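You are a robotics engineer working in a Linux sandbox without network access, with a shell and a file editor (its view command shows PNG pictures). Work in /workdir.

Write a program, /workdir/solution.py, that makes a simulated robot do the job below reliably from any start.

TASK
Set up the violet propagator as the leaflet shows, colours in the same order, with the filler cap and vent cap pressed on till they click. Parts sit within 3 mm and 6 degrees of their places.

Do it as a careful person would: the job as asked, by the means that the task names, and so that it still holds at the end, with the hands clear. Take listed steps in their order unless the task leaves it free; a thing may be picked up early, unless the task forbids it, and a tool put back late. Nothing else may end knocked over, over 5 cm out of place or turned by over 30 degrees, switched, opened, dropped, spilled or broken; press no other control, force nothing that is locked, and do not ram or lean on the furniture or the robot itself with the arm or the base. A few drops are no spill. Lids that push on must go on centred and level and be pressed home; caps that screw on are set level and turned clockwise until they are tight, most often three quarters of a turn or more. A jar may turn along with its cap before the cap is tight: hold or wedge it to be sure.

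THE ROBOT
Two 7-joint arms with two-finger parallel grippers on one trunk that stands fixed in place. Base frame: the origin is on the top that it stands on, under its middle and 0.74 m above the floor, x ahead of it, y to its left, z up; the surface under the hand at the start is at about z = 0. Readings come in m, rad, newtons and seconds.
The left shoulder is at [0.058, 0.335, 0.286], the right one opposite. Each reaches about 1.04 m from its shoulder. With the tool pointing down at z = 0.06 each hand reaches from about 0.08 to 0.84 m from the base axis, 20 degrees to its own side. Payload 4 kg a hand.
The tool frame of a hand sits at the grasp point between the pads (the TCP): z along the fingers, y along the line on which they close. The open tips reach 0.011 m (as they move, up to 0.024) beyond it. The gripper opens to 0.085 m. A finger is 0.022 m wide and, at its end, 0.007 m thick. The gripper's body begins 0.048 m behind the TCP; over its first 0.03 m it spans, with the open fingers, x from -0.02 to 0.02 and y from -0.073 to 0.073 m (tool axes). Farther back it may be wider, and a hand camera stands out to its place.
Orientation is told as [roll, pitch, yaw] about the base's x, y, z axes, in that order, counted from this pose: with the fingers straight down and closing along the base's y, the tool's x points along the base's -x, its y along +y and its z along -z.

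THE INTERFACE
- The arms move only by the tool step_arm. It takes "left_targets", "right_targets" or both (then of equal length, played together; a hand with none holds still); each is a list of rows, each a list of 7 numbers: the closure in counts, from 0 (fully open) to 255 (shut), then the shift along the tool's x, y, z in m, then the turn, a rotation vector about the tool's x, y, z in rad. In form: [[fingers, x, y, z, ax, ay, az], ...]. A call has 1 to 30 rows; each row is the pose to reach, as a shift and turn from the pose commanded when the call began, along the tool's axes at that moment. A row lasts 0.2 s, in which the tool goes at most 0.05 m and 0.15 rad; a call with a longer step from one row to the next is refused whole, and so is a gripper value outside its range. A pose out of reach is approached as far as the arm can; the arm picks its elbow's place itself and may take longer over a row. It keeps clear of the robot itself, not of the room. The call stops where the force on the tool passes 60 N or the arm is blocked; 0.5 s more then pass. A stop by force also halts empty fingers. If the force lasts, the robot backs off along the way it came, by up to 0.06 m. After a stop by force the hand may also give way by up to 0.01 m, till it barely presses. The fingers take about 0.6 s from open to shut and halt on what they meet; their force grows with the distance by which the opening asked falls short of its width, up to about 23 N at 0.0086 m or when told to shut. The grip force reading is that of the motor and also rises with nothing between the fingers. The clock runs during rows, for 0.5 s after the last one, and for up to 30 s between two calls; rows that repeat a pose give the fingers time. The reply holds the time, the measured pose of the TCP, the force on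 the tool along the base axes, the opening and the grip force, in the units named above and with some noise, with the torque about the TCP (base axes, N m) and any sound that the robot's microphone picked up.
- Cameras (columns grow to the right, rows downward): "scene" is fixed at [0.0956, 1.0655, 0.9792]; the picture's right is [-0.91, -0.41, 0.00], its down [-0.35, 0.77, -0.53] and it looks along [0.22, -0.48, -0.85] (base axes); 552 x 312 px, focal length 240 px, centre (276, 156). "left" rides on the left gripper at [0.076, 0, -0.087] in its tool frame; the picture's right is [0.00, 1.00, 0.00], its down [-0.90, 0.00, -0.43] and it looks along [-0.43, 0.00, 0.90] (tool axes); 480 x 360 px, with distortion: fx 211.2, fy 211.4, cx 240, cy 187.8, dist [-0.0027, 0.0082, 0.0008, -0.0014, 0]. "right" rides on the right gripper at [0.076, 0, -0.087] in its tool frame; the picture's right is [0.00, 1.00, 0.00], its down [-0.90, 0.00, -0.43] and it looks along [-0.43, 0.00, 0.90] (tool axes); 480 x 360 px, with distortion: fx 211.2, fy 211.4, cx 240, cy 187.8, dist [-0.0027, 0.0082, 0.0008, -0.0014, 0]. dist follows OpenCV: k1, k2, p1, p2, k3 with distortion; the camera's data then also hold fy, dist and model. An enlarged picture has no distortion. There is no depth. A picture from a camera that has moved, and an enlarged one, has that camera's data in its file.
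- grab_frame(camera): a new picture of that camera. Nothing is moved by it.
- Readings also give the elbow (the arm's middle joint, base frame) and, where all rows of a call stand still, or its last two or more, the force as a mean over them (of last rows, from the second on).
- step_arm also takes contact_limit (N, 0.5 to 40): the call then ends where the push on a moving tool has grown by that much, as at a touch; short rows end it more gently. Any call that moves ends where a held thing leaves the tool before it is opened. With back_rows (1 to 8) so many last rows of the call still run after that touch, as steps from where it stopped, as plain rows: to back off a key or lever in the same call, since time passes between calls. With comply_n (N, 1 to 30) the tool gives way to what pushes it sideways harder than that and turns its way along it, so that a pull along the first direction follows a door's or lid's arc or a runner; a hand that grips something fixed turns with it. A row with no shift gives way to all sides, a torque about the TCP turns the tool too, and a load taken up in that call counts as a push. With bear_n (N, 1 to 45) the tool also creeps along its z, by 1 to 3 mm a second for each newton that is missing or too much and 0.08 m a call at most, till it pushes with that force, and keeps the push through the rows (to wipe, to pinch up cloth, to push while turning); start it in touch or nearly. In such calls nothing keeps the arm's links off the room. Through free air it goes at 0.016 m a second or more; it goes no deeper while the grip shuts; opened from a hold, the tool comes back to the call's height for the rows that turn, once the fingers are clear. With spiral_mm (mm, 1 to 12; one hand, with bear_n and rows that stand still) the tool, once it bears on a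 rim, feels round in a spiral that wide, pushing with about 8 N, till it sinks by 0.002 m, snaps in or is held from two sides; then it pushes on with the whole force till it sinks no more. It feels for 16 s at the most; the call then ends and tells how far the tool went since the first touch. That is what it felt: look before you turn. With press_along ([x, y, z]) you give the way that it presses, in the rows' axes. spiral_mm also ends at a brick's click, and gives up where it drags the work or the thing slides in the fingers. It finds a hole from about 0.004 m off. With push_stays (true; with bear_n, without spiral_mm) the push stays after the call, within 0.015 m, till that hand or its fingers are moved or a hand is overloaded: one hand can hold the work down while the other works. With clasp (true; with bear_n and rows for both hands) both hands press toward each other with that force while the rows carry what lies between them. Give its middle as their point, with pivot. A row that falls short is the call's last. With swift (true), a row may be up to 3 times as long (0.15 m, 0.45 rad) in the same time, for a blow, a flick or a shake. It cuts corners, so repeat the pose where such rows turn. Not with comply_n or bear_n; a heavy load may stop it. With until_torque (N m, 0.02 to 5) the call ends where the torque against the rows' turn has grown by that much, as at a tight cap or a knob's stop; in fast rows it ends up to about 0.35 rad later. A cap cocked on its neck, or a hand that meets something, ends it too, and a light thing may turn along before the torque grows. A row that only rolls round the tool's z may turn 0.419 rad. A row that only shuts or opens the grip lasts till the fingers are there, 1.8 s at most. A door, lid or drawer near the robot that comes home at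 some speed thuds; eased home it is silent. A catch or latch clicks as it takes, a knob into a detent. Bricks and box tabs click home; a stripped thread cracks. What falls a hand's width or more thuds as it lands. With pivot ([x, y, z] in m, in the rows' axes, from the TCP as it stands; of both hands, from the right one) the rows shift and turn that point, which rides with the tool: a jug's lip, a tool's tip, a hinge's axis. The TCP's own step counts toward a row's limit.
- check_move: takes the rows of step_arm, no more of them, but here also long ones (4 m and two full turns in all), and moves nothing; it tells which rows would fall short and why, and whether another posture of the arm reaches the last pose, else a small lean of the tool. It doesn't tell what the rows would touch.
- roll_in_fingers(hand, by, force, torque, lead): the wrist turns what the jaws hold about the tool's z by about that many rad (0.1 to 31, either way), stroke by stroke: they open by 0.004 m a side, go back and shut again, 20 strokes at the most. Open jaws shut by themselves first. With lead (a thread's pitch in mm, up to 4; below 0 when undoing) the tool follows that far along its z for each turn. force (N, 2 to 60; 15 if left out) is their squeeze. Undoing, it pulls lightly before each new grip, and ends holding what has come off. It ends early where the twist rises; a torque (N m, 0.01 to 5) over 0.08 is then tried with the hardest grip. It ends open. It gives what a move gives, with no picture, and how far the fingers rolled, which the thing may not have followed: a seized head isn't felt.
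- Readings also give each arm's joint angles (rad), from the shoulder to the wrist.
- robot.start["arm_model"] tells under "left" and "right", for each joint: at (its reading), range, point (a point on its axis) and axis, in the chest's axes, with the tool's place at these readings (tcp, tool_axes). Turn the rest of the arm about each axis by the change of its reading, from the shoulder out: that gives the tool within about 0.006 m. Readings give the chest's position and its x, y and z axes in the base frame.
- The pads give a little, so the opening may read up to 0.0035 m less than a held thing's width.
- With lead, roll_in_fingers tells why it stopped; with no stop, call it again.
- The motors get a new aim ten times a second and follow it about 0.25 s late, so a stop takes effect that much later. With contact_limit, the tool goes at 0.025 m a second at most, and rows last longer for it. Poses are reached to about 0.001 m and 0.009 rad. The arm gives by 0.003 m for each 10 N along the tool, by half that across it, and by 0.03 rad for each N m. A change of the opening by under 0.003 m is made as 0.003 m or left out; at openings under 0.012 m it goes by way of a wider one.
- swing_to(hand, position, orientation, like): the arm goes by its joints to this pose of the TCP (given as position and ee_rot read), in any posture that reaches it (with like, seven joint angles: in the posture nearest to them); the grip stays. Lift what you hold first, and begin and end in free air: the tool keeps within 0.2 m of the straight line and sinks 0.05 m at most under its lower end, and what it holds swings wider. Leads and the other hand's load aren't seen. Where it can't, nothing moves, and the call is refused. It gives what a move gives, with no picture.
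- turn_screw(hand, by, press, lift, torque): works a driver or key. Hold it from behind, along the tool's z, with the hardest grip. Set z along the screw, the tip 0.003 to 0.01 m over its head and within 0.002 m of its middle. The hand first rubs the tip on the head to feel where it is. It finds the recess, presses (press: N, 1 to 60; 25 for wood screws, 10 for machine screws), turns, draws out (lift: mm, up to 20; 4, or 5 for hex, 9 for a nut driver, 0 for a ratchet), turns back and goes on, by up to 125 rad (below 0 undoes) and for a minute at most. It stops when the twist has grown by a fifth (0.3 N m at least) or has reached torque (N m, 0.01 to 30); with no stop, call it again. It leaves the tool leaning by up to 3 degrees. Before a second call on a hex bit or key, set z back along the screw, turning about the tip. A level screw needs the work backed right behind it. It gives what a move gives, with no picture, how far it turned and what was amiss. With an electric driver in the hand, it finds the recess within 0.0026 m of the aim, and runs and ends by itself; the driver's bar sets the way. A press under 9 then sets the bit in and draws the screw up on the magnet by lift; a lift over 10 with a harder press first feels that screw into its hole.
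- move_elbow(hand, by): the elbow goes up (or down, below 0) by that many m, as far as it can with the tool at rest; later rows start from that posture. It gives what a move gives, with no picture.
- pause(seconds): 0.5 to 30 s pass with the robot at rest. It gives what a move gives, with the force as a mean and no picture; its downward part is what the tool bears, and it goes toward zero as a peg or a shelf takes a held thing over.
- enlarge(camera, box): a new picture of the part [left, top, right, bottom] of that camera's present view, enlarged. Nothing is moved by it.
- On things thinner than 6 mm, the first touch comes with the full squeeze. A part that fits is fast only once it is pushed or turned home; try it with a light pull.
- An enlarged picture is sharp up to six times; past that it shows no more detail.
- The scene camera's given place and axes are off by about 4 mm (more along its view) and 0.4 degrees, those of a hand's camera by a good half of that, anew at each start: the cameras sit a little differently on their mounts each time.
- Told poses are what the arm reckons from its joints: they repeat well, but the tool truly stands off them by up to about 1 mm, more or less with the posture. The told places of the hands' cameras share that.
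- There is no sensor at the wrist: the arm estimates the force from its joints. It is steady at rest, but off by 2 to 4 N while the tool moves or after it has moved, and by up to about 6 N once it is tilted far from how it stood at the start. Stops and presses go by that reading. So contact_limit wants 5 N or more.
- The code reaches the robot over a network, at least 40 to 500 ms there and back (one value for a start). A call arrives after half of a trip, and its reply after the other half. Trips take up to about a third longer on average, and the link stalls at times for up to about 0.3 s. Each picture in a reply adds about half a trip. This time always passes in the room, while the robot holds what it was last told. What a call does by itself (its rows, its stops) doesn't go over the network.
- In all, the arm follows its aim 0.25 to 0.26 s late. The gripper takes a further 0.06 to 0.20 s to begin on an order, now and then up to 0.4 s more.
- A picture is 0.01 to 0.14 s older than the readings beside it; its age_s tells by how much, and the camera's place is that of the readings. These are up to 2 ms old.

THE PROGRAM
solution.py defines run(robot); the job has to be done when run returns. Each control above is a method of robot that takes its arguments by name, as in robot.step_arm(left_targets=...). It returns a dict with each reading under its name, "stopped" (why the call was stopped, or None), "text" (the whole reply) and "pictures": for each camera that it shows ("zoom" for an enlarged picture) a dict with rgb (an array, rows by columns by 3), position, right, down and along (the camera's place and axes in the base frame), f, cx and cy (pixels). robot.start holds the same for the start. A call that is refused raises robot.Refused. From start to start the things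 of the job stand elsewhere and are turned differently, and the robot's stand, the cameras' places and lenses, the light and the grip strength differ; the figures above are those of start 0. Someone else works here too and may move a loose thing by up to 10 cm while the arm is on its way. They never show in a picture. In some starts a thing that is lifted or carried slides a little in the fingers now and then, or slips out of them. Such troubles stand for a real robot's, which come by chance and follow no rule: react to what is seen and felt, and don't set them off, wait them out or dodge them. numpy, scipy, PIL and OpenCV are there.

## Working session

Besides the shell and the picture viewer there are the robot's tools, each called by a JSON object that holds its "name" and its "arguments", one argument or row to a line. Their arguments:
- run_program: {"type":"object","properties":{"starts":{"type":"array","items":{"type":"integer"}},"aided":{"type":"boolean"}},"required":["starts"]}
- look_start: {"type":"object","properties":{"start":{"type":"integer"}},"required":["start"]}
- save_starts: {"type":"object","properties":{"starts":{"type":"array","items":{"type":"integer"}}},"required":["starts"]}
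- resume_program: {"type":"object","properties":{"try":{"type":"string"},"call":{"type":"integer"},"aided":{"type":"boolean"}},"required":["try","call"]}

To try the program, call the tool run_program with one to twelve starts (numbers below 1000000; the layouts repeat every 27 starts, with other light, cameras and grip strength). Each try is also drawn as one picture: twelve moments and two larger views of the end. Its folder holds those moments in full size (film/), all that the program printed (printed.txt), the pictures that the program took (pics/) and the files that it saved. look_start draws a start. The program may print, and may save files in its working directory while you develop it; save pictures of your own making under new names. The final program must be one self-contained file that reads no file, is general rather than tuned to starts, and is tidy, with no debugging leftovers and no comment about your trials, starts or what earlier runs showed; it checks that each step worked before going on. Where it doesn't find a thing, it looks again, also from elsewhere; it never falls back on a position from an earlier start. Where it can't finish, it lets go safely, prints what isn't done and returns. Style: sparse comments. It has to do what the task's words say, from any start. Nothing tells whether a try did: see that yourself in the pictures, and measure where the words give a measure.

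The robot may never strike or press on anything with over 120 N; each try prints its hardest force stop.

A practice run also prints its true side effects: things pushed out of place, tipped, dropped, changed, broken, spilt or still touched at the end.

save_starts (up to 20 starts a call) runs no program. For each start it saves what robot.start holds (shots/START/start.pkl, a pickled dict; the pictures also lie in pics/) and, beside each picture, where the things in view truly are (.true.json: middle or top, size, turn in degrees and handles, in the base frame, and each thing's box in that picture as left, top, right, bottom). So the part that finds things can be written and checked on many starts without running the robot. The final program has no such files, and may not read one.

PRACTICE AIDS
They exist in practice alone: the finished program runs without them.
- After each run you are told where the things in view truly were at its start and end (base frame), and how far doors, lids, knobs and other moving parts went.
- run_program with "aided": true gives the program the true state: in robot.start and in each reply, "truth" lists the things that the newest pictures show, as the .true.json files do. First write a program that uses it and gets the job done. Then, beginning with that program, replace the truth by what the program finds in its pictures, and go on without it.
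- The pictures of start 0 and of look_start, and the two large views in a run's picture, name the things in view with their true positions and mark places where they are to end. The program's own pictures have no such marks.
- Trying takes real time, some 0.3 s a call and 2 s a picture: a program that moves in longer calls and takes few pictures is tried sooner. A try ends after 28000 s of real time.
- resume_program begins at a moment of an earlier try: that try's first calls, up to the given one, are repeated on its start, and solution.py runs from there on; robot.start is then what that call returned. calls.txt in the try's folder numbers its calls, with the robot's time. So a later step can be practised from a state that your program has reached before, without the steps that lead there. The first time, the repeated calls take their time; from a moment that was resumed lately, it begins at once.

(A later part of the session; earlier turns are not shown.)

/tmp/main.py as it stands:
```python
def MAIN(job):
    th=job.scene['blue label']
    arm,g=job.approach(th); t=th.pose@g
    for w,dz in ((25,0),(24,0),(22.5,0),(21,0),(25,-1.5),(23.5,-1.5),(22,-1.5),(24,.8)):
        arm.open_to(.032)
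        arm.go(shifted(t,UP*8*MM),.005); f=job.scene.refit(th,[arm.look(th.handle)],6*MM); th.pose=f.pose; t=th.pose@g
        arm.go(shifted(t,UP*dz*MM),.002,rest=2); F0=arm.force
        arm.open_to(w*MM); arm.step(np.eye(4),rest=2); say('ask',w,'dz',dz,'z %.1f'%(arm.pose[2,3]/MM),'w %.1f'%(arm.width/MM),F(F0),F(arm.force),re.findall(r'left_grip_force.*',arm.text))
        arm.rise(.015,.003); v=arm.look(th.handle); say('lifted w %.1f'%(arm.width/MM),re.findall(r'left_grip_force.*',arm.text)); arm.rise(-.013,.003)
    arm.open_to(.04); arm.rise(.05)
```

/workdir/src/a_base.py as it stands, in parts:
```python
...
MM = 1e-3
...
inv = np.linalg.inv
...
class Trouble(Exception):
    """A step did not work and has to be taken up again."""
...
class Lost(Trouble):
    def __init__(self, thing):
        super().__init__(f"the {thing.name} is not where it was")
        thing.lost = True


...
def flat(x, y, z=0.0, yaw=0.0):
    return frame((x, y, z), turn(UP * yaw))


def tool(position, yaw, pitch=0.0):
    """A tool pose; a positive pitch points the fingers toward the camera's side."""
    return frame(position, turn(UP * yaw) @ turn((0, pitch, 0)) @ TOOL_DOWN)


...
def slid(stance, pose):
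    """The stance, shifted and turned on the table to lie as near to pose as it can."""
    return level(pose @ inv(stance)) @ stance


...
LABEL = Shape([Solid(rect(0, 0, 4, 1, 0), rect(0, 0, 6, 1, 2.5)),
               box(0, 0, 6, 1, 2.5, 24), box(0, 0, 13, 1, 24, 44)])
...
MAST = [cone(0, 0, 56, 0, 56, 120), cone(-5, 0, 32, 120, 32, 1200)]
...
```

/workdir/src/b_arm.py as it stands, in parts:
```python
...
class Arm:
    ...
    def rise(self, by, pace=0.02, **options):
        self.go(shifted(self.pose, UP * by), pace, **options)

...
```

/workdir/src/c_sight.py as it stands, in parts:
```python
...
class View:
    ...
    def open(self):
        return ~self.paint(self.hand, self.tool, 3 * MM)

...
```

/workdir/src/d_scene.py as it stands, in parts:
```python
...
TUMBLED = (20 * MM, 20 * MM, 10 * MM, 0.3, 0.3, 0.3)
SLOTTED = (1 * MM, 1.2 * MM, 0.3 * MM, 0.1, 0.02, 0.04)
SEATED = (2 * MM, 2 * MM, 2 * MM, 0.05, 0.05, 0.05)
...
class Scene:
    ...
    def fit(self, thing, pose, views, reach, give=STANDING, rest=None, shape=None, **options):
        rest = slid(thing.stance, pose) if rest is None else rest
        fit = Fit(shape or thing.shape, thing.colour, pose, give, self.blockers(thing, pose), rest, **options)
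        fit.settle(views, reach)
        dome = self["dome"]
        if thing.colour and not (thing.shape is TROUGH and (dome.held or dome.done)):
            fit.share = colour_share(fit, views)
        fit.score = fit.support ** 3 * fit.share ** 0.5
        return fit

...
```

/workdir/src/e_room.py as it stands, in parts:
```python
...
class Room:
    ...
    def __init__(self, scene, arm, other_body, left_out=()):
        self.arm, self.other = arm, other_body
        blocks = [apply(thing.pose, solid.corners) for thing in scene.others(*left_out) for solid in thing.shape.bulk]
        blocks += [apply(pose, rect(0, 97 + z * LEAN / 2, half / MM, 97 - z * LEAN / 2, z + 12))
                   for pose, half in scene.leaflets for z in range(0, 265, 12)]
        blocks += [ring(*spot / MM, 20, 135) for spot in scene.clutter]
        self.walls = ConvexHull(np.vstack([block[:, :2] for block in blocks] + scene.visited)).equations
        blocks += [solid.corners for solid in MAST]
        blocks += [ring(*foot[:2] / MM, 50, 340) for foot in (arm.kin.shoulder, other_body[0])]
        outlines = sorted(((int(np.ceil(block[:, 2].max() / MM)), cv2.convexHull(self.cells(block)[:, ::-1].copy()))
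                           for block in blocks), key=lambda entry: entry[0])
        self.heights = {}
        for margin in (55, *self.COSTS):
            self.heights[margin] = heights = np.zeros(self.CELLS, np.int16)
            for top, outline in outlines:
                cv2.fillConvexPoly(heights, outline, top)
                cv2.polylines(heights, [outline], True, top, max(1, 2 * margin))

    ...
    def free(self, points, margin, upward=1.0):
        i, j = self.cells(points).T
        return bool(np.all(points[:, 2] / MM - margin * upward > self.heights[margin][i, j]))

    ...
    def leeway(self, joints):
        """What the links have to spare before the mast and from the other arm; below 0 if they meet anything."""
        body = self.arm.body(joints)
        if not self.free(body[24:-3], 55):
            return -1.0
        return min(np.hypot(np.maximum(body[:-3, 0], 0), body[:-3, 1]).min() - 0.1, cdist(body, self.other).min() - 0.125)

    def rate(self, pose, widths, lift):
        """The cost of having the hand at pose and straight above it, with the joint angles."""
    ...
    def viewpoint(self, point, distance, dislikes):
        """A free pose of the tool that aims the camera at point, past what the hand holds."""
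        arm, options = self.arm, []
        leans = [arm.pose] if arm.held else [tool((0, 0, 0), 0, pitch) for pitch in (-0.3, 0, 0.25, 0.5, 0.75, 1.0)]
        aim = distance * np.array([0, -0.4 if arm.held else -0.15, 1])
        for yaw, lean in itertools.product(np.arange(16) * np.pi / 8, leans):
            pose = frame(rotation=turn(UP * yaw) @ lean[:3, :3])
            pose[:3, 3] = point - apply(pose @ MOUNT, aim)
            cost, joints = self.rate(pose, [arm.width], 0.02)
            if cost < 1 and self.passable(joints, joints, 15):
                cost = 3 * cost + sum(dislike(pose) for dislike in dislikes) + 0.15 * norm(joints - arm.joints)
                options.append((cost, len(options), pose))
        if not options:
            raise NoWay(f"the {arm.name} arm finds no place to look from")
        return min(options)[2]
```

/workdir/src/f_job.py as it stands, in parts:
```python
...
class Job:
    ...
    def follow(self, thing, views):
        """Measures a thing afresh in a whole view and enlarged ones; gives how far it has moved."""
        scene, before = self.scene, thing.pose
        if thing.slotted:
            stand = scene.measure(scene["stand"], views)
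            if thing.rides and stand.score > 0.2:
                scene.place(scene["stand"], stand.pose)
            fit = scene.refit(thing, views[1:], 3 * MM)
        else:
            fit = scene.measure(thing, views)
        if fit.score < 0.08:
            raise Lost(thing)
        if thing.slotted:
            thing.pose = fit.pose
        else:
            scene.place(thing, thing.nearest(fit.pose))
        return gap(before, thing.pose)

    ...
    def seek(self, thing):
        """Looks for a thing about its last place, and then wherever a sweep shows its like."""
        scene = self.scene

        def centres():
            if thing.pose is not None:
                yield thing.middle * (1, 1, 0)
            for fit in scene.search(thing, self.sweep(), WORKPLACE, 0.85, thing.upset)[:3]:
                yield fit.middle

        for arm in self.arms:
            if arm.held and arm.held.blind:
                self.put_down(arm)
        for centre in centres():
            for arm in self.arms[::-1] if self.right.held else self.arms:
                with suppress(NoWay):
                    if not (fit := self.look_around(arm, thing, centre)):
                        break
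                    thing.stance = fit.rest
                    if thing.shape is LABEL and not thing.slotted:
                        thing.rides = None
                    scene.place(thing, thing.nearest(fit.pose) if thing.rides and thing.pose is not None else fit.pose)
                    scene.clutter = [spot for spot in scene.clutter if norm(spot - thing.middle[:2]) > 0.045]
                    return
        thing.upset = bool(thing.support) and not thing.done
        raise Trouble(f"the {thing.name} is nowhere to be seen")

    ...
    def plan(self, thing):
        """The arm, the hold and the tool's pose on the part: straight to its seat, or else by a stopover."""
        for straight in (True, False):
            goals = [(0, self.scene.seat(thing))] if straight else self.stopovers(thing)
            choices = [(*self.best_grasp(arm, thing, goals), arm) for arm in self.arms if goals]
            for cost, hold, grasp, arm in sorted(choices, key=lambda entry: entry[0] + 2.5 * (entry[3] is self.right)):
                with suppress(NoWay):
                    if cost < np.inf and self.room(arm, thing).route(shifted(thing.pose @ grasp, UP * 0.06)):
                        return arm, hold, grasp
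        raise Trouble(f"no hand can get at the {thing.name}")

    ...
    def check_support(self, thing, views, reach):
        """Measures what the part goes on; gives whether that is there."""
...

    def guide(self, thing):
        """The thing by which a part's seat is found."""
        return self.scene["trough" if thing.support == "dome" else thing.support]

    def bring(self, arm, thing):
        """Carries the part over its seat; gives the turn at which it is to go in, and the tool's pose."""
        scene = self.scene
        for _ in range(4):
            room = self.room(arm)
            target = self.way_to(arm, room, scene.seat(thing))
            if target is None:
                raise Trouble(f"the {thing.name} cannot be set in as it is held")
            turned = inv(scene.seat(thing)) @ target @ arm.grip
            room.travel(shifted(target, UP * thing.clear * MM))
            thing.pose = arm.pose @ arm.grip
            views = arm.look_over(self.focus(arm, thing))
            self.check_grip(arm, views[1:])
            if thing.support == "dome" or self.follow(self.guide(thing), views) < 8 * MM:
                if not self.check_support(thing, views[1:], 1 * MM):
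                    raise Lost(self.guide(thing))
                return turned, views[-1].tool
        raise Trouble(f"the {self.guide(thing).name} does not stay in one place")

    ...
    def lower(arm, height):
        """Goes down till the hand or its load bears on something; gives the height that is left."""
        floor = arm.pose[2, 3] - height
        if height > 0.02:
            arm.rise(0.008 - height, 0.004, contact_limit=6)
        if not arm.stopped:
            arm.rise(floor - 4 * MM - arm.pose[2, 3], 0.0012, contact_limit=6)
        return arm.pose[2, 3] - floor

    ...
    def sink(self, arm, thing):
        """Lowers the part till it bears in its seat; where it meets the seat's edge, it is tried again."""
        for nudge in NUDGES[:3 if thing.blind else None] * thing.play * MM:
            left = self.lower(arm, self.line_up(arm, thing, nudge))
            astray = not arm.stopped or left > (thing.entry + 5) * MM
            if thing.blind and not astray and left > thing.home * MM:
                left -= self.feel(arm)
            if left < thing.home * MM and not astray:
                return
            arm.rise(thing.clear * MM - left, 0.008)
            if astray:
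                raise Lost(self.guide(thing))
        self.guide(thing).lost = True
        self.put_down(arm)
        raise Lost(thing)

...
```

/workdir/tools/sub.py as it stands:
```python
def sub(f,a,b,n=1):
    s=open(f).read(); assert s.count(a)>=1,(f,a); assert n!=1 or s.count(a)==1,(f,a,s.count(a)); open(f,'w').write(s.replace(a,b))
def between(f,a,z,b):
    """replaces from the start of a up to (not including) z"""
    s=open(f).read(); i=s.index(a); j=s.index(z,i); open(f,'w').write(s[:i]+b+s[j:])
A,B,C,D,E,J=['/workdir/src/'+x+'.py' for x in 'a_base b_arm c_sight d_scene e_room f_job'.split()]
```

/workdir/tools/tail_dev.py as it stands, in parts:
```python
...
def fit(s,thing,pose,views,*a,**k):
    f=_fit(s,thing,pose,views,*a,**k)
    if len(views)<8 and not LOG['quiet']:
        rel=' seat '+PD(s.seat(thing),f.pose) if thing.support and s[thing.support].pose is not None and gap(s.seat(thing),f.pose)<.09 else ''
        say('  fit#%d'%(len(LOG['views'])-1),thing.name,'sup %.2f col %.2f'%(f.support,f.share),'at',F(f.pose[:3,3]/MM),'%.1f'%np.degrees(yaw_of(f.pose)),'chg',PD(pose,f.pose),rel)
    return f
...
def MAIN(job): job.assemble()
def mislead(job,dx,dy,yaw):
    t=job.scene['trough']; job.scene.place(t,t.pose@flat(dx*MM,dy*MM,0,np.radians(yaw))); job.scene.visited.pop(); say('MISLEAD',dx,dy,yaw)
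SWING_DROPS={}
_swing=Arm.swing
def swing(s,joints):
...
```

{"name": "run_program", "arguments": {
  "starts": [153,154,155,156]
}}

```text
start 153: the program ran to its end; ended at 1569 s after 599 calls; force stops 2, the hardest at 60 N; side effects: none; picture: runs/032_start153/film.png
truly, at the start (base frame, m): water trough middle [0.347, 0.588, 0.024], turned -89.0 degrees; pot holder middle [0.259, 0.848, 0.034], turned -3.0 degrees; pink pot middle [0.157, 0.567, 0.037], turned -37.0 degrees; pink plant label middle [0.281, 0.259, 0.03], turned -65.0 degrees; blue pot middle [0.21, 0.409, 0.037], turned -27.0 degrees; blue plant label middle [0.248, 0.332, 0.03], turned -65.0 degrees; yellow pot middle [0.14, 0.256, 0.037], turned -68.0 degrees; yellow plant label middle [0.298, 0.223, 0.03], turned -65.0 degrees; purple pot middle [0.428, 0.222, 0.037], turned -37.0 degrees; purple plant label middle [0.264, 0.295, 0.03], turned -65.0 degrees; clear dome middle [0.364, 1.033, 0.048], turned 10.0 degrees; filler cap middle [0.249, 0.557, 0.008], turned -47.0 degrees; vent cap middle [0.079, 0.607, 0.007], turned -14.0 degrees; hanger hook middle [0.295, 0.065, 0.071], turned -90.0 degrees; propagator leaflet middle [0.531, 0.6, 0.133], turned -90.0 degrees; hook block middle [0.295, 0.065, 0.01], turned -90.0 degrees
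truly, at the end (base frame, m): water trough middle [0.347, 0.588, 0.024], turned -89.0 degrees; pot holder middle [0.348, 0.588, 0.038], turned -89.0 degrees; pink pot middle [0.359, 0.707, 0.048], turned 19.0 degrees; pink plant label middle [0.281, 0.258, 0.03], turned -65.0 degrees; blue pot middle [0.361, 0.637, 0.048], turned -114.0 degrees; blue plant label middle [0.248, 0.33, 0.03], turned -65.0 degrees; yellow pot middle [0.23, 0.365, 0.026], turned -78.0 degrees; yellow plant label middle [0.299, 0.222, 0.03], turned -65.0 degrees; purple pot middle [0.428, 0.222, 0.037], turned -37.0 degrees; purple plant label middle [0.264, 0.295, 0.03], turned -65.0 degrees; clear dome middle [0.364, 1.033, 0.048], turned 10.0 degrees; filler cap middle [0.249, 0.557, 0.008], turned -47.0 degrees; vent cap middle [0.079, 0.607, 0.007], turned -14.0 degrees; nectar dish middle [0.25, -0.32, 0.048], turned -90.0 degrees; feeder leaflet middle [0.514, -0.24, 0.133], turned -90.0 degrees
Trying again: the holder is not where it was.
Trying again: the holder is not where it was.
Trying again: the holder is not where it was.
Trying again: the holder is not where it was.
Trying again: the holder is nowhere to be seen.
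Trying again: the yellow pot is not where it was.
Trying again: the holder is nowhere to be seen.
Trying again: the holder is nowhere to be seen.
Trying again: the holder is nowhere to be seen.
Trying again: the left arm stopped (left hand): the force on the tool passed its limit at 60 N (the readings are from after the stop); the commanded pose is now the measured one.
Trying again: the left arm stopped (left hand): the force on the tool passed its limit at 60 N (the readings are from after the stop); the commanded pose is now the measured one.
Not in place: yellow pot, purple pot, pink label, blue label, yellow label, purple label, filler cap, dome, vent cap.

start 154: the program ran to its end; ended at 416 s after 203 calls; force stops 0; side effects: none; picture: runs/032_start154/film.png
truly, at the start (base frame, m): water trough middle [0.393, 0.583, 0.024], turned -88.0 degrees; pot holder middle [0.289, 0.829, 0.034], turned 2.0 degrees; pink pot middle [0.219, 0.465, 0.037], turned -179.0 degrees; pink plant label middle [0.409, 0.286, 0.03], turned -105.0 degrees; blue pot middle [0.326, 0.24, 0.037], turned 177.0 degrees; blue plant label middle [0.429, 0.364, 0.03], turned -105.0 degrees; yellow pot middle [0.235, 0.72, 0.037], turned 168.0 degrees; yellow plant label middle [0.399, 0.248, 0.03], turned -105.0 degrees; purple pot middle [0.473, 0.146, 0.037], turned 177.0 degrees; purple plant label middle [0.418, 0.325, 0.03], turned -105.0 degrees; clear dome middle [0.166, 1.03, 0.048], turned 15.0 degrees; filler cap middle [0.255, 0.594, 0.008], turned -160.0 degrees; vent cap middle [0.233, 0.54, 0.007], turned 95.0 degrees; propagator leaflet middle [0.587, 0.575, 0.133], turned -92.0 degrees; hanger hook middle [0.345, 0.065, 0.071], turned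 -90.0 degrees; hook block middle [0.345, 0.065, 0.01], turned -90.0 degrees
truly, at the end (base frame, m): water trough middle [0.393, 0.584, 0.024], turned -88.0 degrees; pot holder middle [0.392, 0.584, 0.038], turned -88.0 degrees; pink pot middle [0.402, 0.702, 0.048], turned 171.0 degrees; pink plant label middle [0.353, 0.701, 0.066], turned -88.0 degrees; blue pot middle [0.405, 0.633, 0.048], turned -142.0 degrees; blue plant label middle [0.43, 0.364, 0.03], turned -103.0 degrees; yellow pot middle [0.408, 0.537, 0.048], turned 142.0 degrees; yellow plant label middle [0.401, 0.247, 0.03], turned -104.0 degrees; purple pot middle [0.409, 0.467, 0.048], turned -131.0 degrees; purple plant label middle [0.419, 0.325, 0.03], turned -104.0 degrees; clear dome middle [0.166, 1.03, 0.048], turned 15.0 degrees; filler cap middle [0.255, 0.594, 0.008], turned -160.0 degrees; vent cap middle [0.233, 0.54, 0.007], turned 95.0 degrees; nectar dish middle [0.3, -0.32, 0.048], turned -90.0 degrees
Trying again: no hand can get at the blue label.
Trying again: no hand can get at the blue label.
Trying again: no hand can get at the blue label.
Trying again: no hand can get at the blue label.
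Trying again: no hand can get at the blue label.
Trying again: no hand can get at the blue label.
Trying again: no hand can get at the blue label.
Trying again: no hand can get at the blue label.
Not in place: blue label, yellow label, purple label, filler cap, dome, vent cap.

start 155: the program ran to its end; ended at 623 s after 349 calls; force stops 0; side effects: none; picture: runs/032_start155/film.png
truly, at the start (base frame, m): water trough middle [0.447, 0.535, 0.024], turned -87.0 degrees; pot holder middle [0.33, 0.83, 0.034], turned 8.0 degrees; pink pot middle [0.169, 0.254, 0.037], turned 116.0 degrees; pink plant label middle [0.485, 0.196, 0.03], turned -95.0 degrees; blue pot middle [0.325, 0.375, 0.037], turned 155.0 degrees; blue plant label middle [0.492, 0.276, 0.03], turned -95.0 degrees; yellow pot middle [0.225, 0.364, 0.037], turned 128.0 degrees; yellow plant label middle [0.482, 0.156, 0.03], turned -95.0 degrees; purple pot middle [0.324, 0.279, 0.037], turned -120.0 degrees; purple plant label middle [0.487, 0.236, 0.03], turned -95.0 degrees; clear dome middle [0.298, 0.981, 0.048], turned 2.0 degrees; filler cap middle [0.325, 0.71, 0.008], turned 180.0 degrees; vent cap middle [0.272, 0.534, 0.007], turned -73.0 degrees; hanger hook middle [0.395, 0.015, 0.071], turned -90.0 degrees; propagator leaflet middle [0.641, 0.538, 0.133], turned -90.0 degrees; hook block middle [0.395, 0.015, 0.01], turned -90.0 degrees
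truly, at the end (base frame, m): water trough middle [0.447, 0.535, 0.024], turned -87.0 degrees; pot holder middle [0.446, 0.536, 0.038], turned -88.0 degrees; pink pot middle [0.456, 0.655, 0.048], turned -25.0 degrees; pink plant label middle [0.405, 0.653, 0.066], turned -87.0 degrees; blue pot middle [0.458, 0.584, 0.048], turned 178.0 degrees; blue plant label middle [0.407, 0.583, 0.066], turned -87.0 degrees; yellow pot middle [0.463, 0.489, 0.048], turned 64.0 degrees; yellow plant label middle [0.414, 0.487, 0.066], turned -88.0 degrees; purple pot middle [0.464, 0.419, 0.048], turned -81.0 degrees; purple plant label middle [0.415, 0.416, 0.066], turned -87.0 degrees; clear dome middle [0.447, 0.536, 0.088], turned 93.0 degrees; filler cap middle [0.412, 0.535, 0.052], turned 160.0 degrees; vent cap middle [0.447, 0.536, 0.134], turned -79.0 degrees; nectar dish middle [0.35, -0.37, 0.048], turned -90.0 degrees
Trying again: the holder is not where it was.
The propagator is set up.

start 156: the program ran to its end; ended at 652 s after 374 calls; force stops 0; side effects: none; picture: runs/032_start156/film.png
truly, at the start (base frame, m): water trough middle [0.452, 0.142, 0.024], turned -92.0 degrees; pot holder middle [0.362, 0.39, 0.034], turned 1.0 degrees; pink pot middle [0.616, -0.189, 0.037], turned -68.0 degrees; pink plant label middle [0.468, -0.141, 0.03], turned -60.0 degrees; blue pot middle [0.242, -0.166, 0.037], turned 61.0 degrees; blue plant label middle [0.428, -0.072, 0.03], turned -60.0 degrees; yellow pot middle [0.224, 0.086, 0.037], turned 107.0 degrees; yellow plant label middle [0.488, -0.176, 0.03], turned -60.0 degrees; purple pot middle [0.173, -0.069, 0.037], turned -150.0 degrees; purple plant label middle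 [0.447, -0.107, 0.03], turned -60.0 degrees; clear dome middle [0.32, 0.594, 0.048], turned 157.0 degrees; filler cap middle [0.341, 0.073, 0.008], turned -72.0 degrees; vent cap middle [0.309, 0.191, 0.007], turned 53.0 degrees; propagator leaflet middle [0.631, 0.15, 0.133], turned -90.0 degrees; label stand middle [0.457, -0.124, 0.011], turned -60.0 degrees; hanger hook middle [0.395, -0.385, 0.071], turned -90.0 degrees
truly, at the end (base frame, m): water trough middle [0.452, 0.142, 0.024], turned -92.0 degrees; pot holder middle [0.451, 0.143, 0.038], turned -92.0 degrees; pink pot middle [0.469, 0.26, 0.048], turned -51.0 degrees; pink plant label middle [0.419, 0.262, 0.066], turned -92.0 degrees; blue pot middle [0.467, 0.191, 0.048], turned 166.0 degrees; blue plant label middle [0.417, 0.193, 0.066], turned -92.0 degrees; yellow pot middle [0.463, 0.095, 0.048], turned 152.0 degrees; yellow plant label middle [0.411, 0.096, 0.066], turned -92.0 degrees; purple pot middle [0.461, 0.025, 0.048], turned -102.0 degrees; purple plant label middle [0.411, 0.026, 0.066], turned -92.0 degrees; clear dome middle [0.452, 0.142, 0.088], turned 88.0 degrees; filler cap middle [0.417, 0.144, 0.052], turned -61.0 degrees; vent cap middle [0.452, 0.142, 0.134], turned 67.0 degrees; hanger hook middle [0.395, -0.385, 0.071], turned -90.0 degrees; ant moat middle [0.285, -0.385, 0.013], turned -90.0 degrees
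truly, parts that move: door lever turns from 0 (shut) to 40 (open) degrees: -0 at the start, -0 to -0 on the way, -0 at the end
Trying again: the labels were not where they seemed to be.
The propagator is set up.
```

```bash
cd /workdir; grep -c FUMBLE runs/032*/log.txt; grep -E 'FUMBLE|MISLEAD|STOP|heard: th' runs/032*/log.txt | sed -E 's/ +/ /g' | cut -c1-170 | head -20
```

```text
runs/032_start153/log.txt:0
runs/032_start154/log.txt:0
runs/032_start155/log.txt:0
runs/032_start156/log.txt:0
runs/032_start153/log.txt: 69 209.8 STOP swing_to [258.6,860.8,203.8] [269.,848.2,205.] w 13.9
runs/032_start153/log.txt: 104 293.3 MISLEAD -48.086539994530085 50.86929006143548 -0.8922231234379048
runs/032_start153/log.txt: 281 699.7 STOP swing_to [188.3,618.4,359.] [249.1,623.2,354.4] w 58.0
runs/032_start153/log.txt: 536 1406.9 STOP swing_to the force on the tool passed its limit at 60 N (the readings are from after the stop [622.1,273.3,297.] [627.7,351.7,3
runs/032_start153/log.txt: 595 1561.8 STOP swing_to the force on the tool passed its limit at 60 N (the readings are from after the stop [551.2,111.7,349.5] [612.1,198.2,
runs/032_start154/log.txt: 124 264.4 MISLEAD -44.25990929235444 54.231544597517754 -6.827712880754258
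runs/032_start154/log.txt: 201 385.6 MISLEAD 62.798075512691895 30.92574513091392 6.74659201675324
runs/032_start155/log.txt: 75 185.5 MISLEAD 57.391090230960714 -40.07820806999393 -0.14562625733114132
runs/032_start156/log.txt: 124 264.4 MISLEAD -5.8508103287964435 69.75505729691898 10.32428161623778
```

```bash
cd /workdir && sed -i 's/^def mislead/Arm.swing=lambda s,j: swing(s,j)\ndef mislead/' tools/tail_dev.py && sed -i 's/^_swing=Arm.swing$//; s/^Arm.swing=lambda/_swing=Arm.swing; Arm.swing=lambda/' tools/tail_dev.py && grep -E "STOP|LEFT|measure|REFUSED|PRINT|SEEK|search|MISLEAD|PLAN|PUT_DOWN|GRIP|SWEEP" runs/032_start153/log.txt | awk '$1>40 && $1<330' | awk '!(/search/ && $1==p){print} /search/{p=$1}' | sed -E 's/ +/ /g; s/ tilt 0//; s/\]\[[-0-9.,]*\]$/]/' | grep -v 'GRIP.* pot' | cut -c1-120 | head -75
```

```text
 41 117.0 search#19 holder score 0.11 sup 0.51 col 0.94 at [257.8,848.8,0.] -2.8 
 44 120.9 measure#27 holder score 0.12 sup 0.50 col 0.97 at [255.3,848.6,0.2] -2.7 chg [-2.5,-0.4,0.1]
 47 134.8 measure#39 holder score 0.09 sup 0.44 col 0.96 at [259.3,851.8,-0.1] -2.7 chg [3.8,3.4,-0.2]
 50 152.8 measure#48 holder score 0.13 sup 0.51 col 0.96 at [258.1,846.,0.4] -2.1 chg [-1.,-5.8,0.5]
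 53 173.2 measure#62 trough score 0.47 sup 0.78 col 0.97 at [346.5,588.2,-0.1] 91.4 chg [-1.,2.5,-1.1]
 56 180.5 PLAN holder left hold 0 yaw -93 pitch 0 inpart 0 0.2s
 61 187.8 measure#71 holder score 0.59 sup 0.84 col 0.98 at [257.1,847.8,0.3] -2.7 chg [0.1,-0.2,0.1]
 67 204.2 GRIP holder [0.2,-0.1,0.] [-0.1,0.1,-0.6]
 69 209.8 STOP swing_to [258.6,860.8,203.8] [269.,848.2,205.] w 13.9
 70 209.8 PRINT Trying again: the holder is not where it was.
 70 209.8 SEEK holder
 73 212.7 search#88 holder score 0.59 sup 0.87 col 0.95 at [265.5,860.3,-0.1] -7.7 
 76 222.3 search#94 holder score 0.62 sup 0.88 col 0.96 at [265.6,860.4,-0.1] -7.7 
 79 237.8 search#100 holder score 0.60 sup 0.87 col 0.97 at [265.3,860.6,-0.1] -7.6 
 79 237.8 PLAN holder left hold 0 yaw -98 pitch 0 inpart 0 0.1s
 83 251.8 measure#105 holder score 0.57 sup 0.83 col 0.98 at [265.6,860.4,0.] -7.6 chg [0.3,-0.1,0.1]
 89 267.5 GRIP holder [-0.1,-0.1,0.3] [-0.1,0.3,-0.4]
 96 275.0 GRIP holder [-0.4,0.,0.2] [0.1,0.1,-0.1]
 96 275.0 measure#123 trough score 0.60 sup 0.86 col 0.89 at [345.1,588.3,0.4] -88.7 chg [-0.1,-1.4,0.5]
 99 282.1 GRIP holder [0.3,0.,-0.3] [0.2,0.,0.]
 101 290.5 LEFT 0.5 of 50.6 holder
 104 293.3 MISLEAD -48.086539994530085 50.86929006143548 -0.8922231234379048
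 104 293.3 PLAN pink pot left hold 0 yaw 127 pitch 17 inpart 17 0.8s
 109 303.8 measure#137 pink pot score 0.60 sup 0.85 col 0.96 at [155.7,567.1,0.7] 7.2 chg [-0.3,0.5,0.5]
 119 317.8 measure#153 holder score 0.32 sup 0.68 col 1.00 at [346.,588.,4.2] -88.4 chg [49.3,-49.7,0.2]
 122 326.0 measure#158 holder score 0.63 sup 0.86 col 1.00 at [346.4,588.3,4.3] -88.7 chg [-0.3,0.4,0.1]
 126 339.8 LEFT 0.7 of 39.9 pink pot
 129 342.5 PLAN blue pot left hold 0 yaw -152 pitch -26 inpart 26 1.2s
 135 352.6 measure#177 blue pot score 0.34 sup 0.75 col 0.66 at [208.7,409.3,0.1] 162.7 chg [1.,-1.2,-0.9]
 146 367.6 measure#183 holder score 0.71 sup 0.90 col 0.98 at [346.6,588.7,4.6] -88.7 chg [-0.3,0.6,0.3]
 150 376.5 LEFT -0.6 of 39.7 blue pot
 151 378.6 PRINT Trying again: the holder is not where it was.
 151 378.6 SEEK holder
 154 384.6 search#188 holder score 0.49 sup 0.82 col 0.99 at [347.,588.2,4.] -88.6 
 156 393.3 search#192 holder score 0.43 sup 0.78 col 0.99 at [345.7,588.3,4.5] -88.7 
 158 397.0 search#194 holder score 0.46 sup 0.80 col 0.99 at [345.5,588.3,4.7] -88.7 
 161 405.0 measure#199 holder score 0.55 sup 0.82 col 1.00 at [346.1,588.5,4.2] -88.7 chg [-0.2,0.6,-0.5]
 165 423.8 LEFT 0.0 of 39.8 blue pot
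 168 426.5 PLAN yellow pot left hold 0 yaw 152 pitch -43 inpart 43 1.0s
 175 436.7 measure#218 yellow pot score 0.40 sup 0.74 col 0.93 at [138.8,256.3,0.] 152.6 chg [2.4,-3.9,-0.6]
 186 451.2 measure#224 holder score 0.74 sup 0.91 col 0.99 at [346.1,588.5,4.5] -88.7 chg [-0.4,-0.4,0.1]
 190 460.0 LEFT -1.2 of 39.3 yellow pot
 191 462.3 PRINT Trying again: the holder is not where it was.
 191 462.3 SEEK holder
 196 470.9 search#231 holder score 0.00 sup 0.24 col 0.62 at [337.,408.,4.] -169.7 
 198 472.6 search#234 holder score 0.01 sup 0.26 col 0.74 at [322.6,276.,4.] -20.3 
 202 481.8 search#237 holder score 0.00 sup 0.23 col 0.61 at [326.6,535.1,4.2] 110.7 
 227 521.6 SWEEP 11
 227 521.6 search#-1 holder score 0.00 sup 0.14 col 0.86 at [630.5,334.6,4.] 118.2 
 230 535.7 search#239 holder score 0.01 sup 0.30 col 0.72 at [387.5,604.8,4.] -26.8 
 232 537.8 search#241 holder score 0.01 sup 0.29 col 0.81 at [603.,408.5,4.] 179.5 
 236 555.2 search#245 holder score 0.01 sup 0.30 col 0.76 at [411.,468.4,4.1] 160.7 
 239 569.4 search#247 holder score 0.00 sup 0.09 col 0.92 at [711.3,1109.6,4.] 43.8 
 241 571.5 search#252 holder score 0.00 sup 0.16 col 0.52 at [500.3,1071.1,4.] -169.8 
 244 582.6 search#254 holder score 0.00 sup 0.07 col 0.74 at [639.,1106.4,4.] 14.4 
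 246 589.0 search#257 holder score 0.00 sup 0.08 col 0.77 at [647.,1048.6,4.] -2.1 
 248 598.3 search#259 holder score 0.00 sup 0.15 col 0.96 at [748.7,1015.7,4.] -173.0 
 250 601.1 search#263 holder score 0.00 sup 0.16 col 0.97 at [771.7,1063.7,4.] -7.1 
 250 601.1 PRINT Trying again: the holder is nowhere to be seen.
 250 601.1 SEEK holder
 254 618.5 search#265 holder score 0.03 sup 0.40 col 0.75 at [427.9,593.8,4.] -21.3 
 259 637.6 search#268 holder score 0.02 sup 0.32 col 0.83 at [452.7,589.9,3.9] -2.4 
 264 658.0 search#271 holder score 0.03 sup 0.35 col 0.82 at [453.7,591.6,3.9] -1.5 
 266 662.8 search#274 holder score 0.02 sup 0.31 col 0.81 at [454.,592.,3.9] 0.1 
 279 689.0 SWEEP 5
 279 689.0 search#277 holder score 0.04 sup 0.41 col 0.80 at [452.1,616.5,4.1] 1.2 
 281 699.7 STOP swing_to [188.3,618.4,359.] [249.1,623.2,354.4] w 58.0
 282 699.7 PRINT Trying again: the yellow pot is not where it was.
 282 699.7 SEEK holder
 287 712.5 search#280 holder score 0.02 sup 0.35 col 0.66 at [341.8,461.,4.] 35.7 
 289 714.8 search#283 holder score 0.01 sup 0.31 col 0.69 at [348.2,451.2,4.] 32.4 
 293 734.8 search#286 holder score 0.02 sup 0.36 col 0.82 at [453.9,594.2,4.1] 0.7 
 295 744.8 search#289 holder score 0.02 sup 0.35 col 0.75 at [409.8,527.5,4.] 149.1 
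 328 795.6 SWEEP 11
 328 795.6 search#-1 holder score 0.01 sup 0.23 col 0.94 at [665.,368.8,3.9] 91.7 
```

View /workdir/runs/032_start153/film.png

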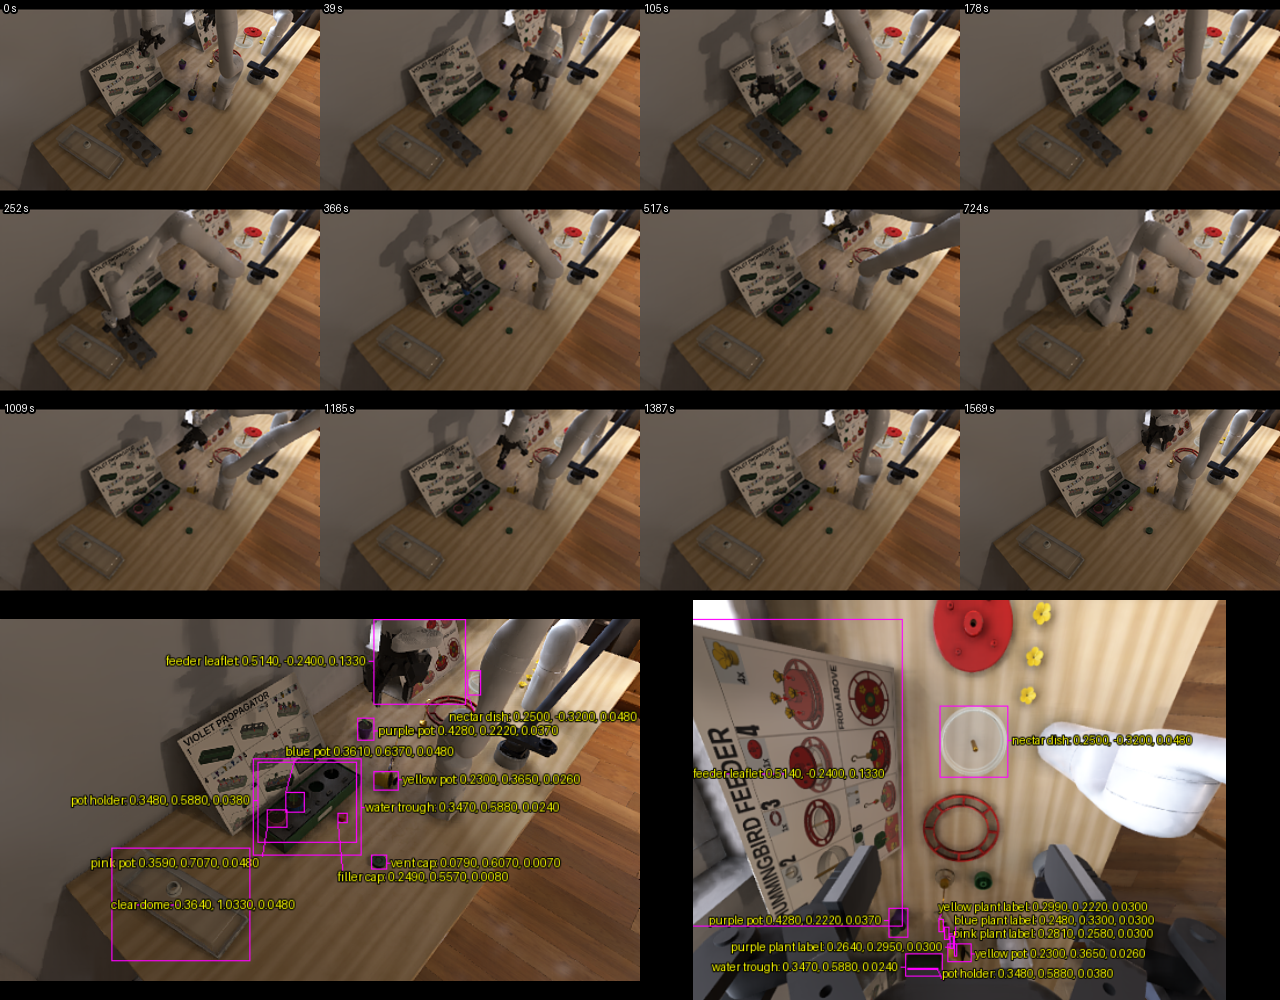

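```bash
cd /workdir && python3 - <<'P'
exec(open('/workdir/tools/sub.py').read())
sub(J,"arm.rise(floor - 4 * MM - arm.pose[2, 3], 0.0012, contact_limit=6)","arm.rise(floor - 8 * MM - arm.pose[2, 3], 0.0012, contact_limit=6)")
sub(J,"astray = not arm.stopped or left > (thing.entry + 5) * MM","astray = not -5 * MM < left < (thing.entry + 5) * MM")
# the trough stands for all that is in it
between(J,"    def guide(self","    def bring(","")
sub(J,"""            if thing.support == "dome" or self.follow(self.guide(thing), views) < 8 * MM:
                if not self.check_support(thing, views[1:], 1 * MM):
                    raise Lost(self.guide(thing))
""","""            if thing.support == "dome" or self.follow(scene[thing.support], views) < 8 * MM:
                if not self.check_support(thing, views[1:], 1 * MM):
                    raise Lost(scene["trough"])
""")
sub(J,"""raise Trouble(f"the {self.guide(thing).name} does not stay in one place")""","""raise Trouble(f"the {thing.support} does not stay in one place")""")
sub(J,"""                raise Lost(self.guide(thing))
        self.guide(thing).lost = True
""","""                raise Lost(self.scene["trough"])
        self.scene["trough"].lost = True
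""")
sub(J,"""        if fit.score < 0.08:
            raise Lost(thing)
""","""        if fit.score < 0.08:
            raise Lost(scene["trough"] if thing.done else thing)
""")
sub(J,"if arm.held and arm.held.blind:","if arm.held and arm.held.shape.length > LABEL.length:")
sub(J,"""        raise Trouble(f"no hand can get at the {thing.name}")""","""        thing.lost = True
        raise Trouble(f"no hand can get at the {thing.name}")""")
between(E,"        leans = [arm.pose]","            pose[:3, 3] = point",'''        aim = distance * np.array([0, -0.4 if arm.held else -0.15, 1])
        for yaw, pitch in itertools.product(np.arange(16) * np.pi / 8, (-0.3, 0, 0.25, 0.5, 0.75, 1.0)):
            pose = tool((0, 0, 0), yaw, pitch)
''')
# back wall
sub(E,"""        blocks += [solid.corners for solid in MAST]
""","""        backs = [inv(pose @ flat(0, 0.19))[1] for pose, _ in scene.leaflets]
        self.backs = [back for back in backs if (np.vstack(scene.visited) @ back[:2]).max() + back[3] < 0.03]
        blocks += [solid.corners for solid in MAST]
""")
sub(E,'''        """What the links have to spare before the mast and from the other arm; below 0 if they meet anything."""
        body = self.arm.body(joints)
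        if not self.free(body[24:-3], 55):
''','''        """What the links have to spare before the mast and from the other arm; below 0 if they meet anything.

        A wall is taken to stand right behind the leaflets.
        """
        body = self.arm.body(joints)
        if not self.free(body[24:-3], 55) or any((body @ back[:3]).max() + back[3] > -0.07 for back in self.backs):
''')
# uncalibrated camera
sub(D,"""        rest = slid(thing.stance, pose) if rest is None else rest
""","""        rest = slid(thing.stance, pose) if rest is None else rest
        give = give if views[0].camera.fitted else np.maximum(give, UNSURE)
""")
sub(D,"SLOTTED = ","UNSURE = (0, 0, 2 * MM, 0.005, 0.005, 0)\nSLOTTED = ")
P
cd tools; sed -n 1,30p t_find.py | cut -c1-200; sed -n 1,40p t_plan.py | cut -c1-200
```

```text
import sys,time
from off import *
def dpose(thing,pose,t):
    tp=tpose(t); d=(pose[:2,3]-tp[:2,3])/MM
    y=0 if thing.alike is ROUND else np.degrees(wrap((yaw_of(pose)-yaw_of(tp))*len(thing.alike))/len(thing.alike))
    return norm(d),y
for s in map(int,sys.argv[1:]):
    t0=time.time(); cam,V=load_views(s); T=truth(s); T={**{n:dict(centre=[0,0,0],foot_top_z=[0,0],yaw=0) for n in NAMES.values()},**T}; sc=Scene(); sc.leaflets=leaflets_among(raised_points(V)); c=np.a
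    for th in sc.things.values():
        if th.shape in (LABEL,STAND): continue
        fits=sc.search(th,V,c,.85)
        if not fits: out.append(th.name+' NONE'); continue
        sc.place(th,fits[0].pose); d,y=dpose(th,th.pose,T[NAMES[th.name]])
        alt=[f.score for f in fits[1:] if gap(f.pose,fits[0].pose)>.03]
        out.append('%s %.0f/%.0f %.2f%s'%(th.name[:3],d,y,fits[0].score,'(%.2f)'%alt[0] if alt else '')+('!!!' if d>12 or abs(y)>5 else ''))
    ok=sc.search_labels(V,c,.85)
    out.append('lab '+(str([round(dpose(sc[k+' label'],sc[k+' label'].pose,T[k+' plant label'])[0]) for k in ORDER]) if ok else 'NONE'))
    print(s,'|'.join(out),'%.0fs'%(time.time()-t0))
exec(open('/workdir/tools/off.py').read())
import time
class R:
    class Refused(Exception): pass
def world(s):
    r=R(); r.start=pickle.load(open(f'/workdir/shots/{s}/start.pkl','rb')); J=Job(r); T=truth(s); S=J.scene
    for k,n in NAMES.items():
        if n in T: S.place(S[k],tpose(T[n]))
    if s==12:
        st=tpose(T['label stand']) if 'label stand' in T else tpose([t for n,t in T.items() if 'stand' in n][0])
        for c,x in zip(('blue','purple','pink','yellow'),STAND_X): S[c+' label'].pose=st@flat(x*MM,0,8*MM)
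    if S['filler cap'].pose is None: S['filler cap'].pose=flat(.13,.2)
    a,b=S['blue label'].pose,S['yellow label'].pose; S['stand'].pose=flat(*((a+b)/2)[:2,3],0,yaw_of(a))
    S.places=[t.middle[:2] for t in S.others()]
    if 'propagator leaflet' in T: S.leaflets=[(tpose(T['propagator leaflet'])@flat(0,-.0965),.215)]
    else: S.leaflets=[(flat(T['water trough']['centre'][0]+(.09 if abs(T['water trough']['yaw']+90)<20 else .2),T['water trough']['centre'][1],0,-np.pi/2),.215)]
    if 'hanger hook' in T: S.clutter=[np.array(T['hanger hook']['centre'][:2])+d for d in ((.01,0),(-.01,0),(0,.01),(0,-.01))]
    for b in np.radians([95,63,31,-1,-30,-58]): S.visited.append(apply(tool(J.arms[0].kin.around(b,.31,.36),b+np.pi,.05),hand_points(85)[::50])[:,:2])
    for a in J.arms: a.pose=J.parking(a); a.joints=a.kin.posture(a.pose)
    return J
def jump(a,room,goal):
    rise,kn=room.route(goal); a.pose=goal; a.joints=a.kin.posture(goal); return rise,len(kn)
def trial(J,th,finish=True):
    """plans one part through to its seat; gives a text"""
    S=J.scene; txt=f'{th.name[:2]}{th.name.split()[-1][0]}:'
    for hop in range(4):
        try:
            a,th.hold,g=J.plan(th); o=J.other(a); o.pose=J.parking(o); o.joints=o.kin.posture(o.pose)
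            h=th.pose@g
            txt+=f'{"R" if a.name=="right" else ""}{"h%d "%[x is th.hold for x in th.holds].index(True) if th.hold is not th.holds[0] else ""}{np.arcsin(h[2,0]):.2f}'.replace('-0.00','0').replace('0.0
            w=th.hold.width*MM; a.width=w+.014; c1=J.room(a,th).rate(h,[w+.006],0)[0]
            jump(a,J.room(a),shifted(h,UP*th.overhead))
            a.held,a.grip=th,inv(g); a.width=w; a.pose=shifted(h,UP*.035); a.joints=a.kin.posture(a.pose,0); th.held=True
            room=J.room(a); t=J.way_to(a,room,S.seat(th))
            if t is not None:
                c2=room.rate(t,[w,w+.006],0)[0]
                jump(a,room,shifted(t,UP*th.clear*MM))
                if c1>1.1 or c2>1.1: txt+=f'({c1:.1f},{c2:.1f})'
                break
            for _,goal in J.stopovers(th):
```

```bash
cd /workdir; wc -l src/*; ls runs | tail -8; cat tools/build.sh; cat v/m2.py
```

```text
  294 src/a_base.py
  171 src/b_arm.py
  301 src/c_sight.py
  445 src/d_scene.py
  164 src/e_room.py
  537 src/f_job.py
 1912 total
029_start151
029_start152
030_start151
031_start149
032_start153
032_start154
032_start155
032_start156
#!/bin/bash
# build.sh final | dev [main.py] [state.pkl]
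cd /workdir
cat src/[a-f]_*.py > solution.py
if [ "$1" = dev ]; then
  cat tools/tail_dev.py >> solution.py
  [ -n "$2" ] && [ "$2" != - ] && cat "$2" >> solution.py
  [ -n "$3" ] && python3 - "$3" >> solution.py <<'P'
import sys,base64,re
f=sys.argv[1]
print("import base64\nRESUME=pickle.loads(base64.b64decode(%r)); RESUME['calls']=%d"%(base64.b64encode(open(f,'rb').read()).decode(),int(re.findall(r'state(\d+)',f)[0])))
P
fi
python3 -c "import ast;ast.parse(open('solution.py').read())" && wc -l solution.py
def MAIN(job):
    rng=np.random.default_rng(int(abs(job.scene['trough'].pose[1,3])*1e6))
    names=['holder',rng.choice(ORDER)+' pot',rng.choice(ORDER)+' label','filler cap','dome','vent cap']
    for n in names: SWING_DROPS[n]=rng.uniform(.03,.14)
    false=[rng.choice(ORDER)+' pot',rng.choice(ORDER)+' label']
    for t in job.scene.things.values():
        if t.support:
            if t.name in false and t.name not in names:
                a=rng.uniform(0,7); mislead(job,70*np.cos(a),70*np.sin(a),rng.uniform(-12,12))
            job.insist(job.install,t)
```

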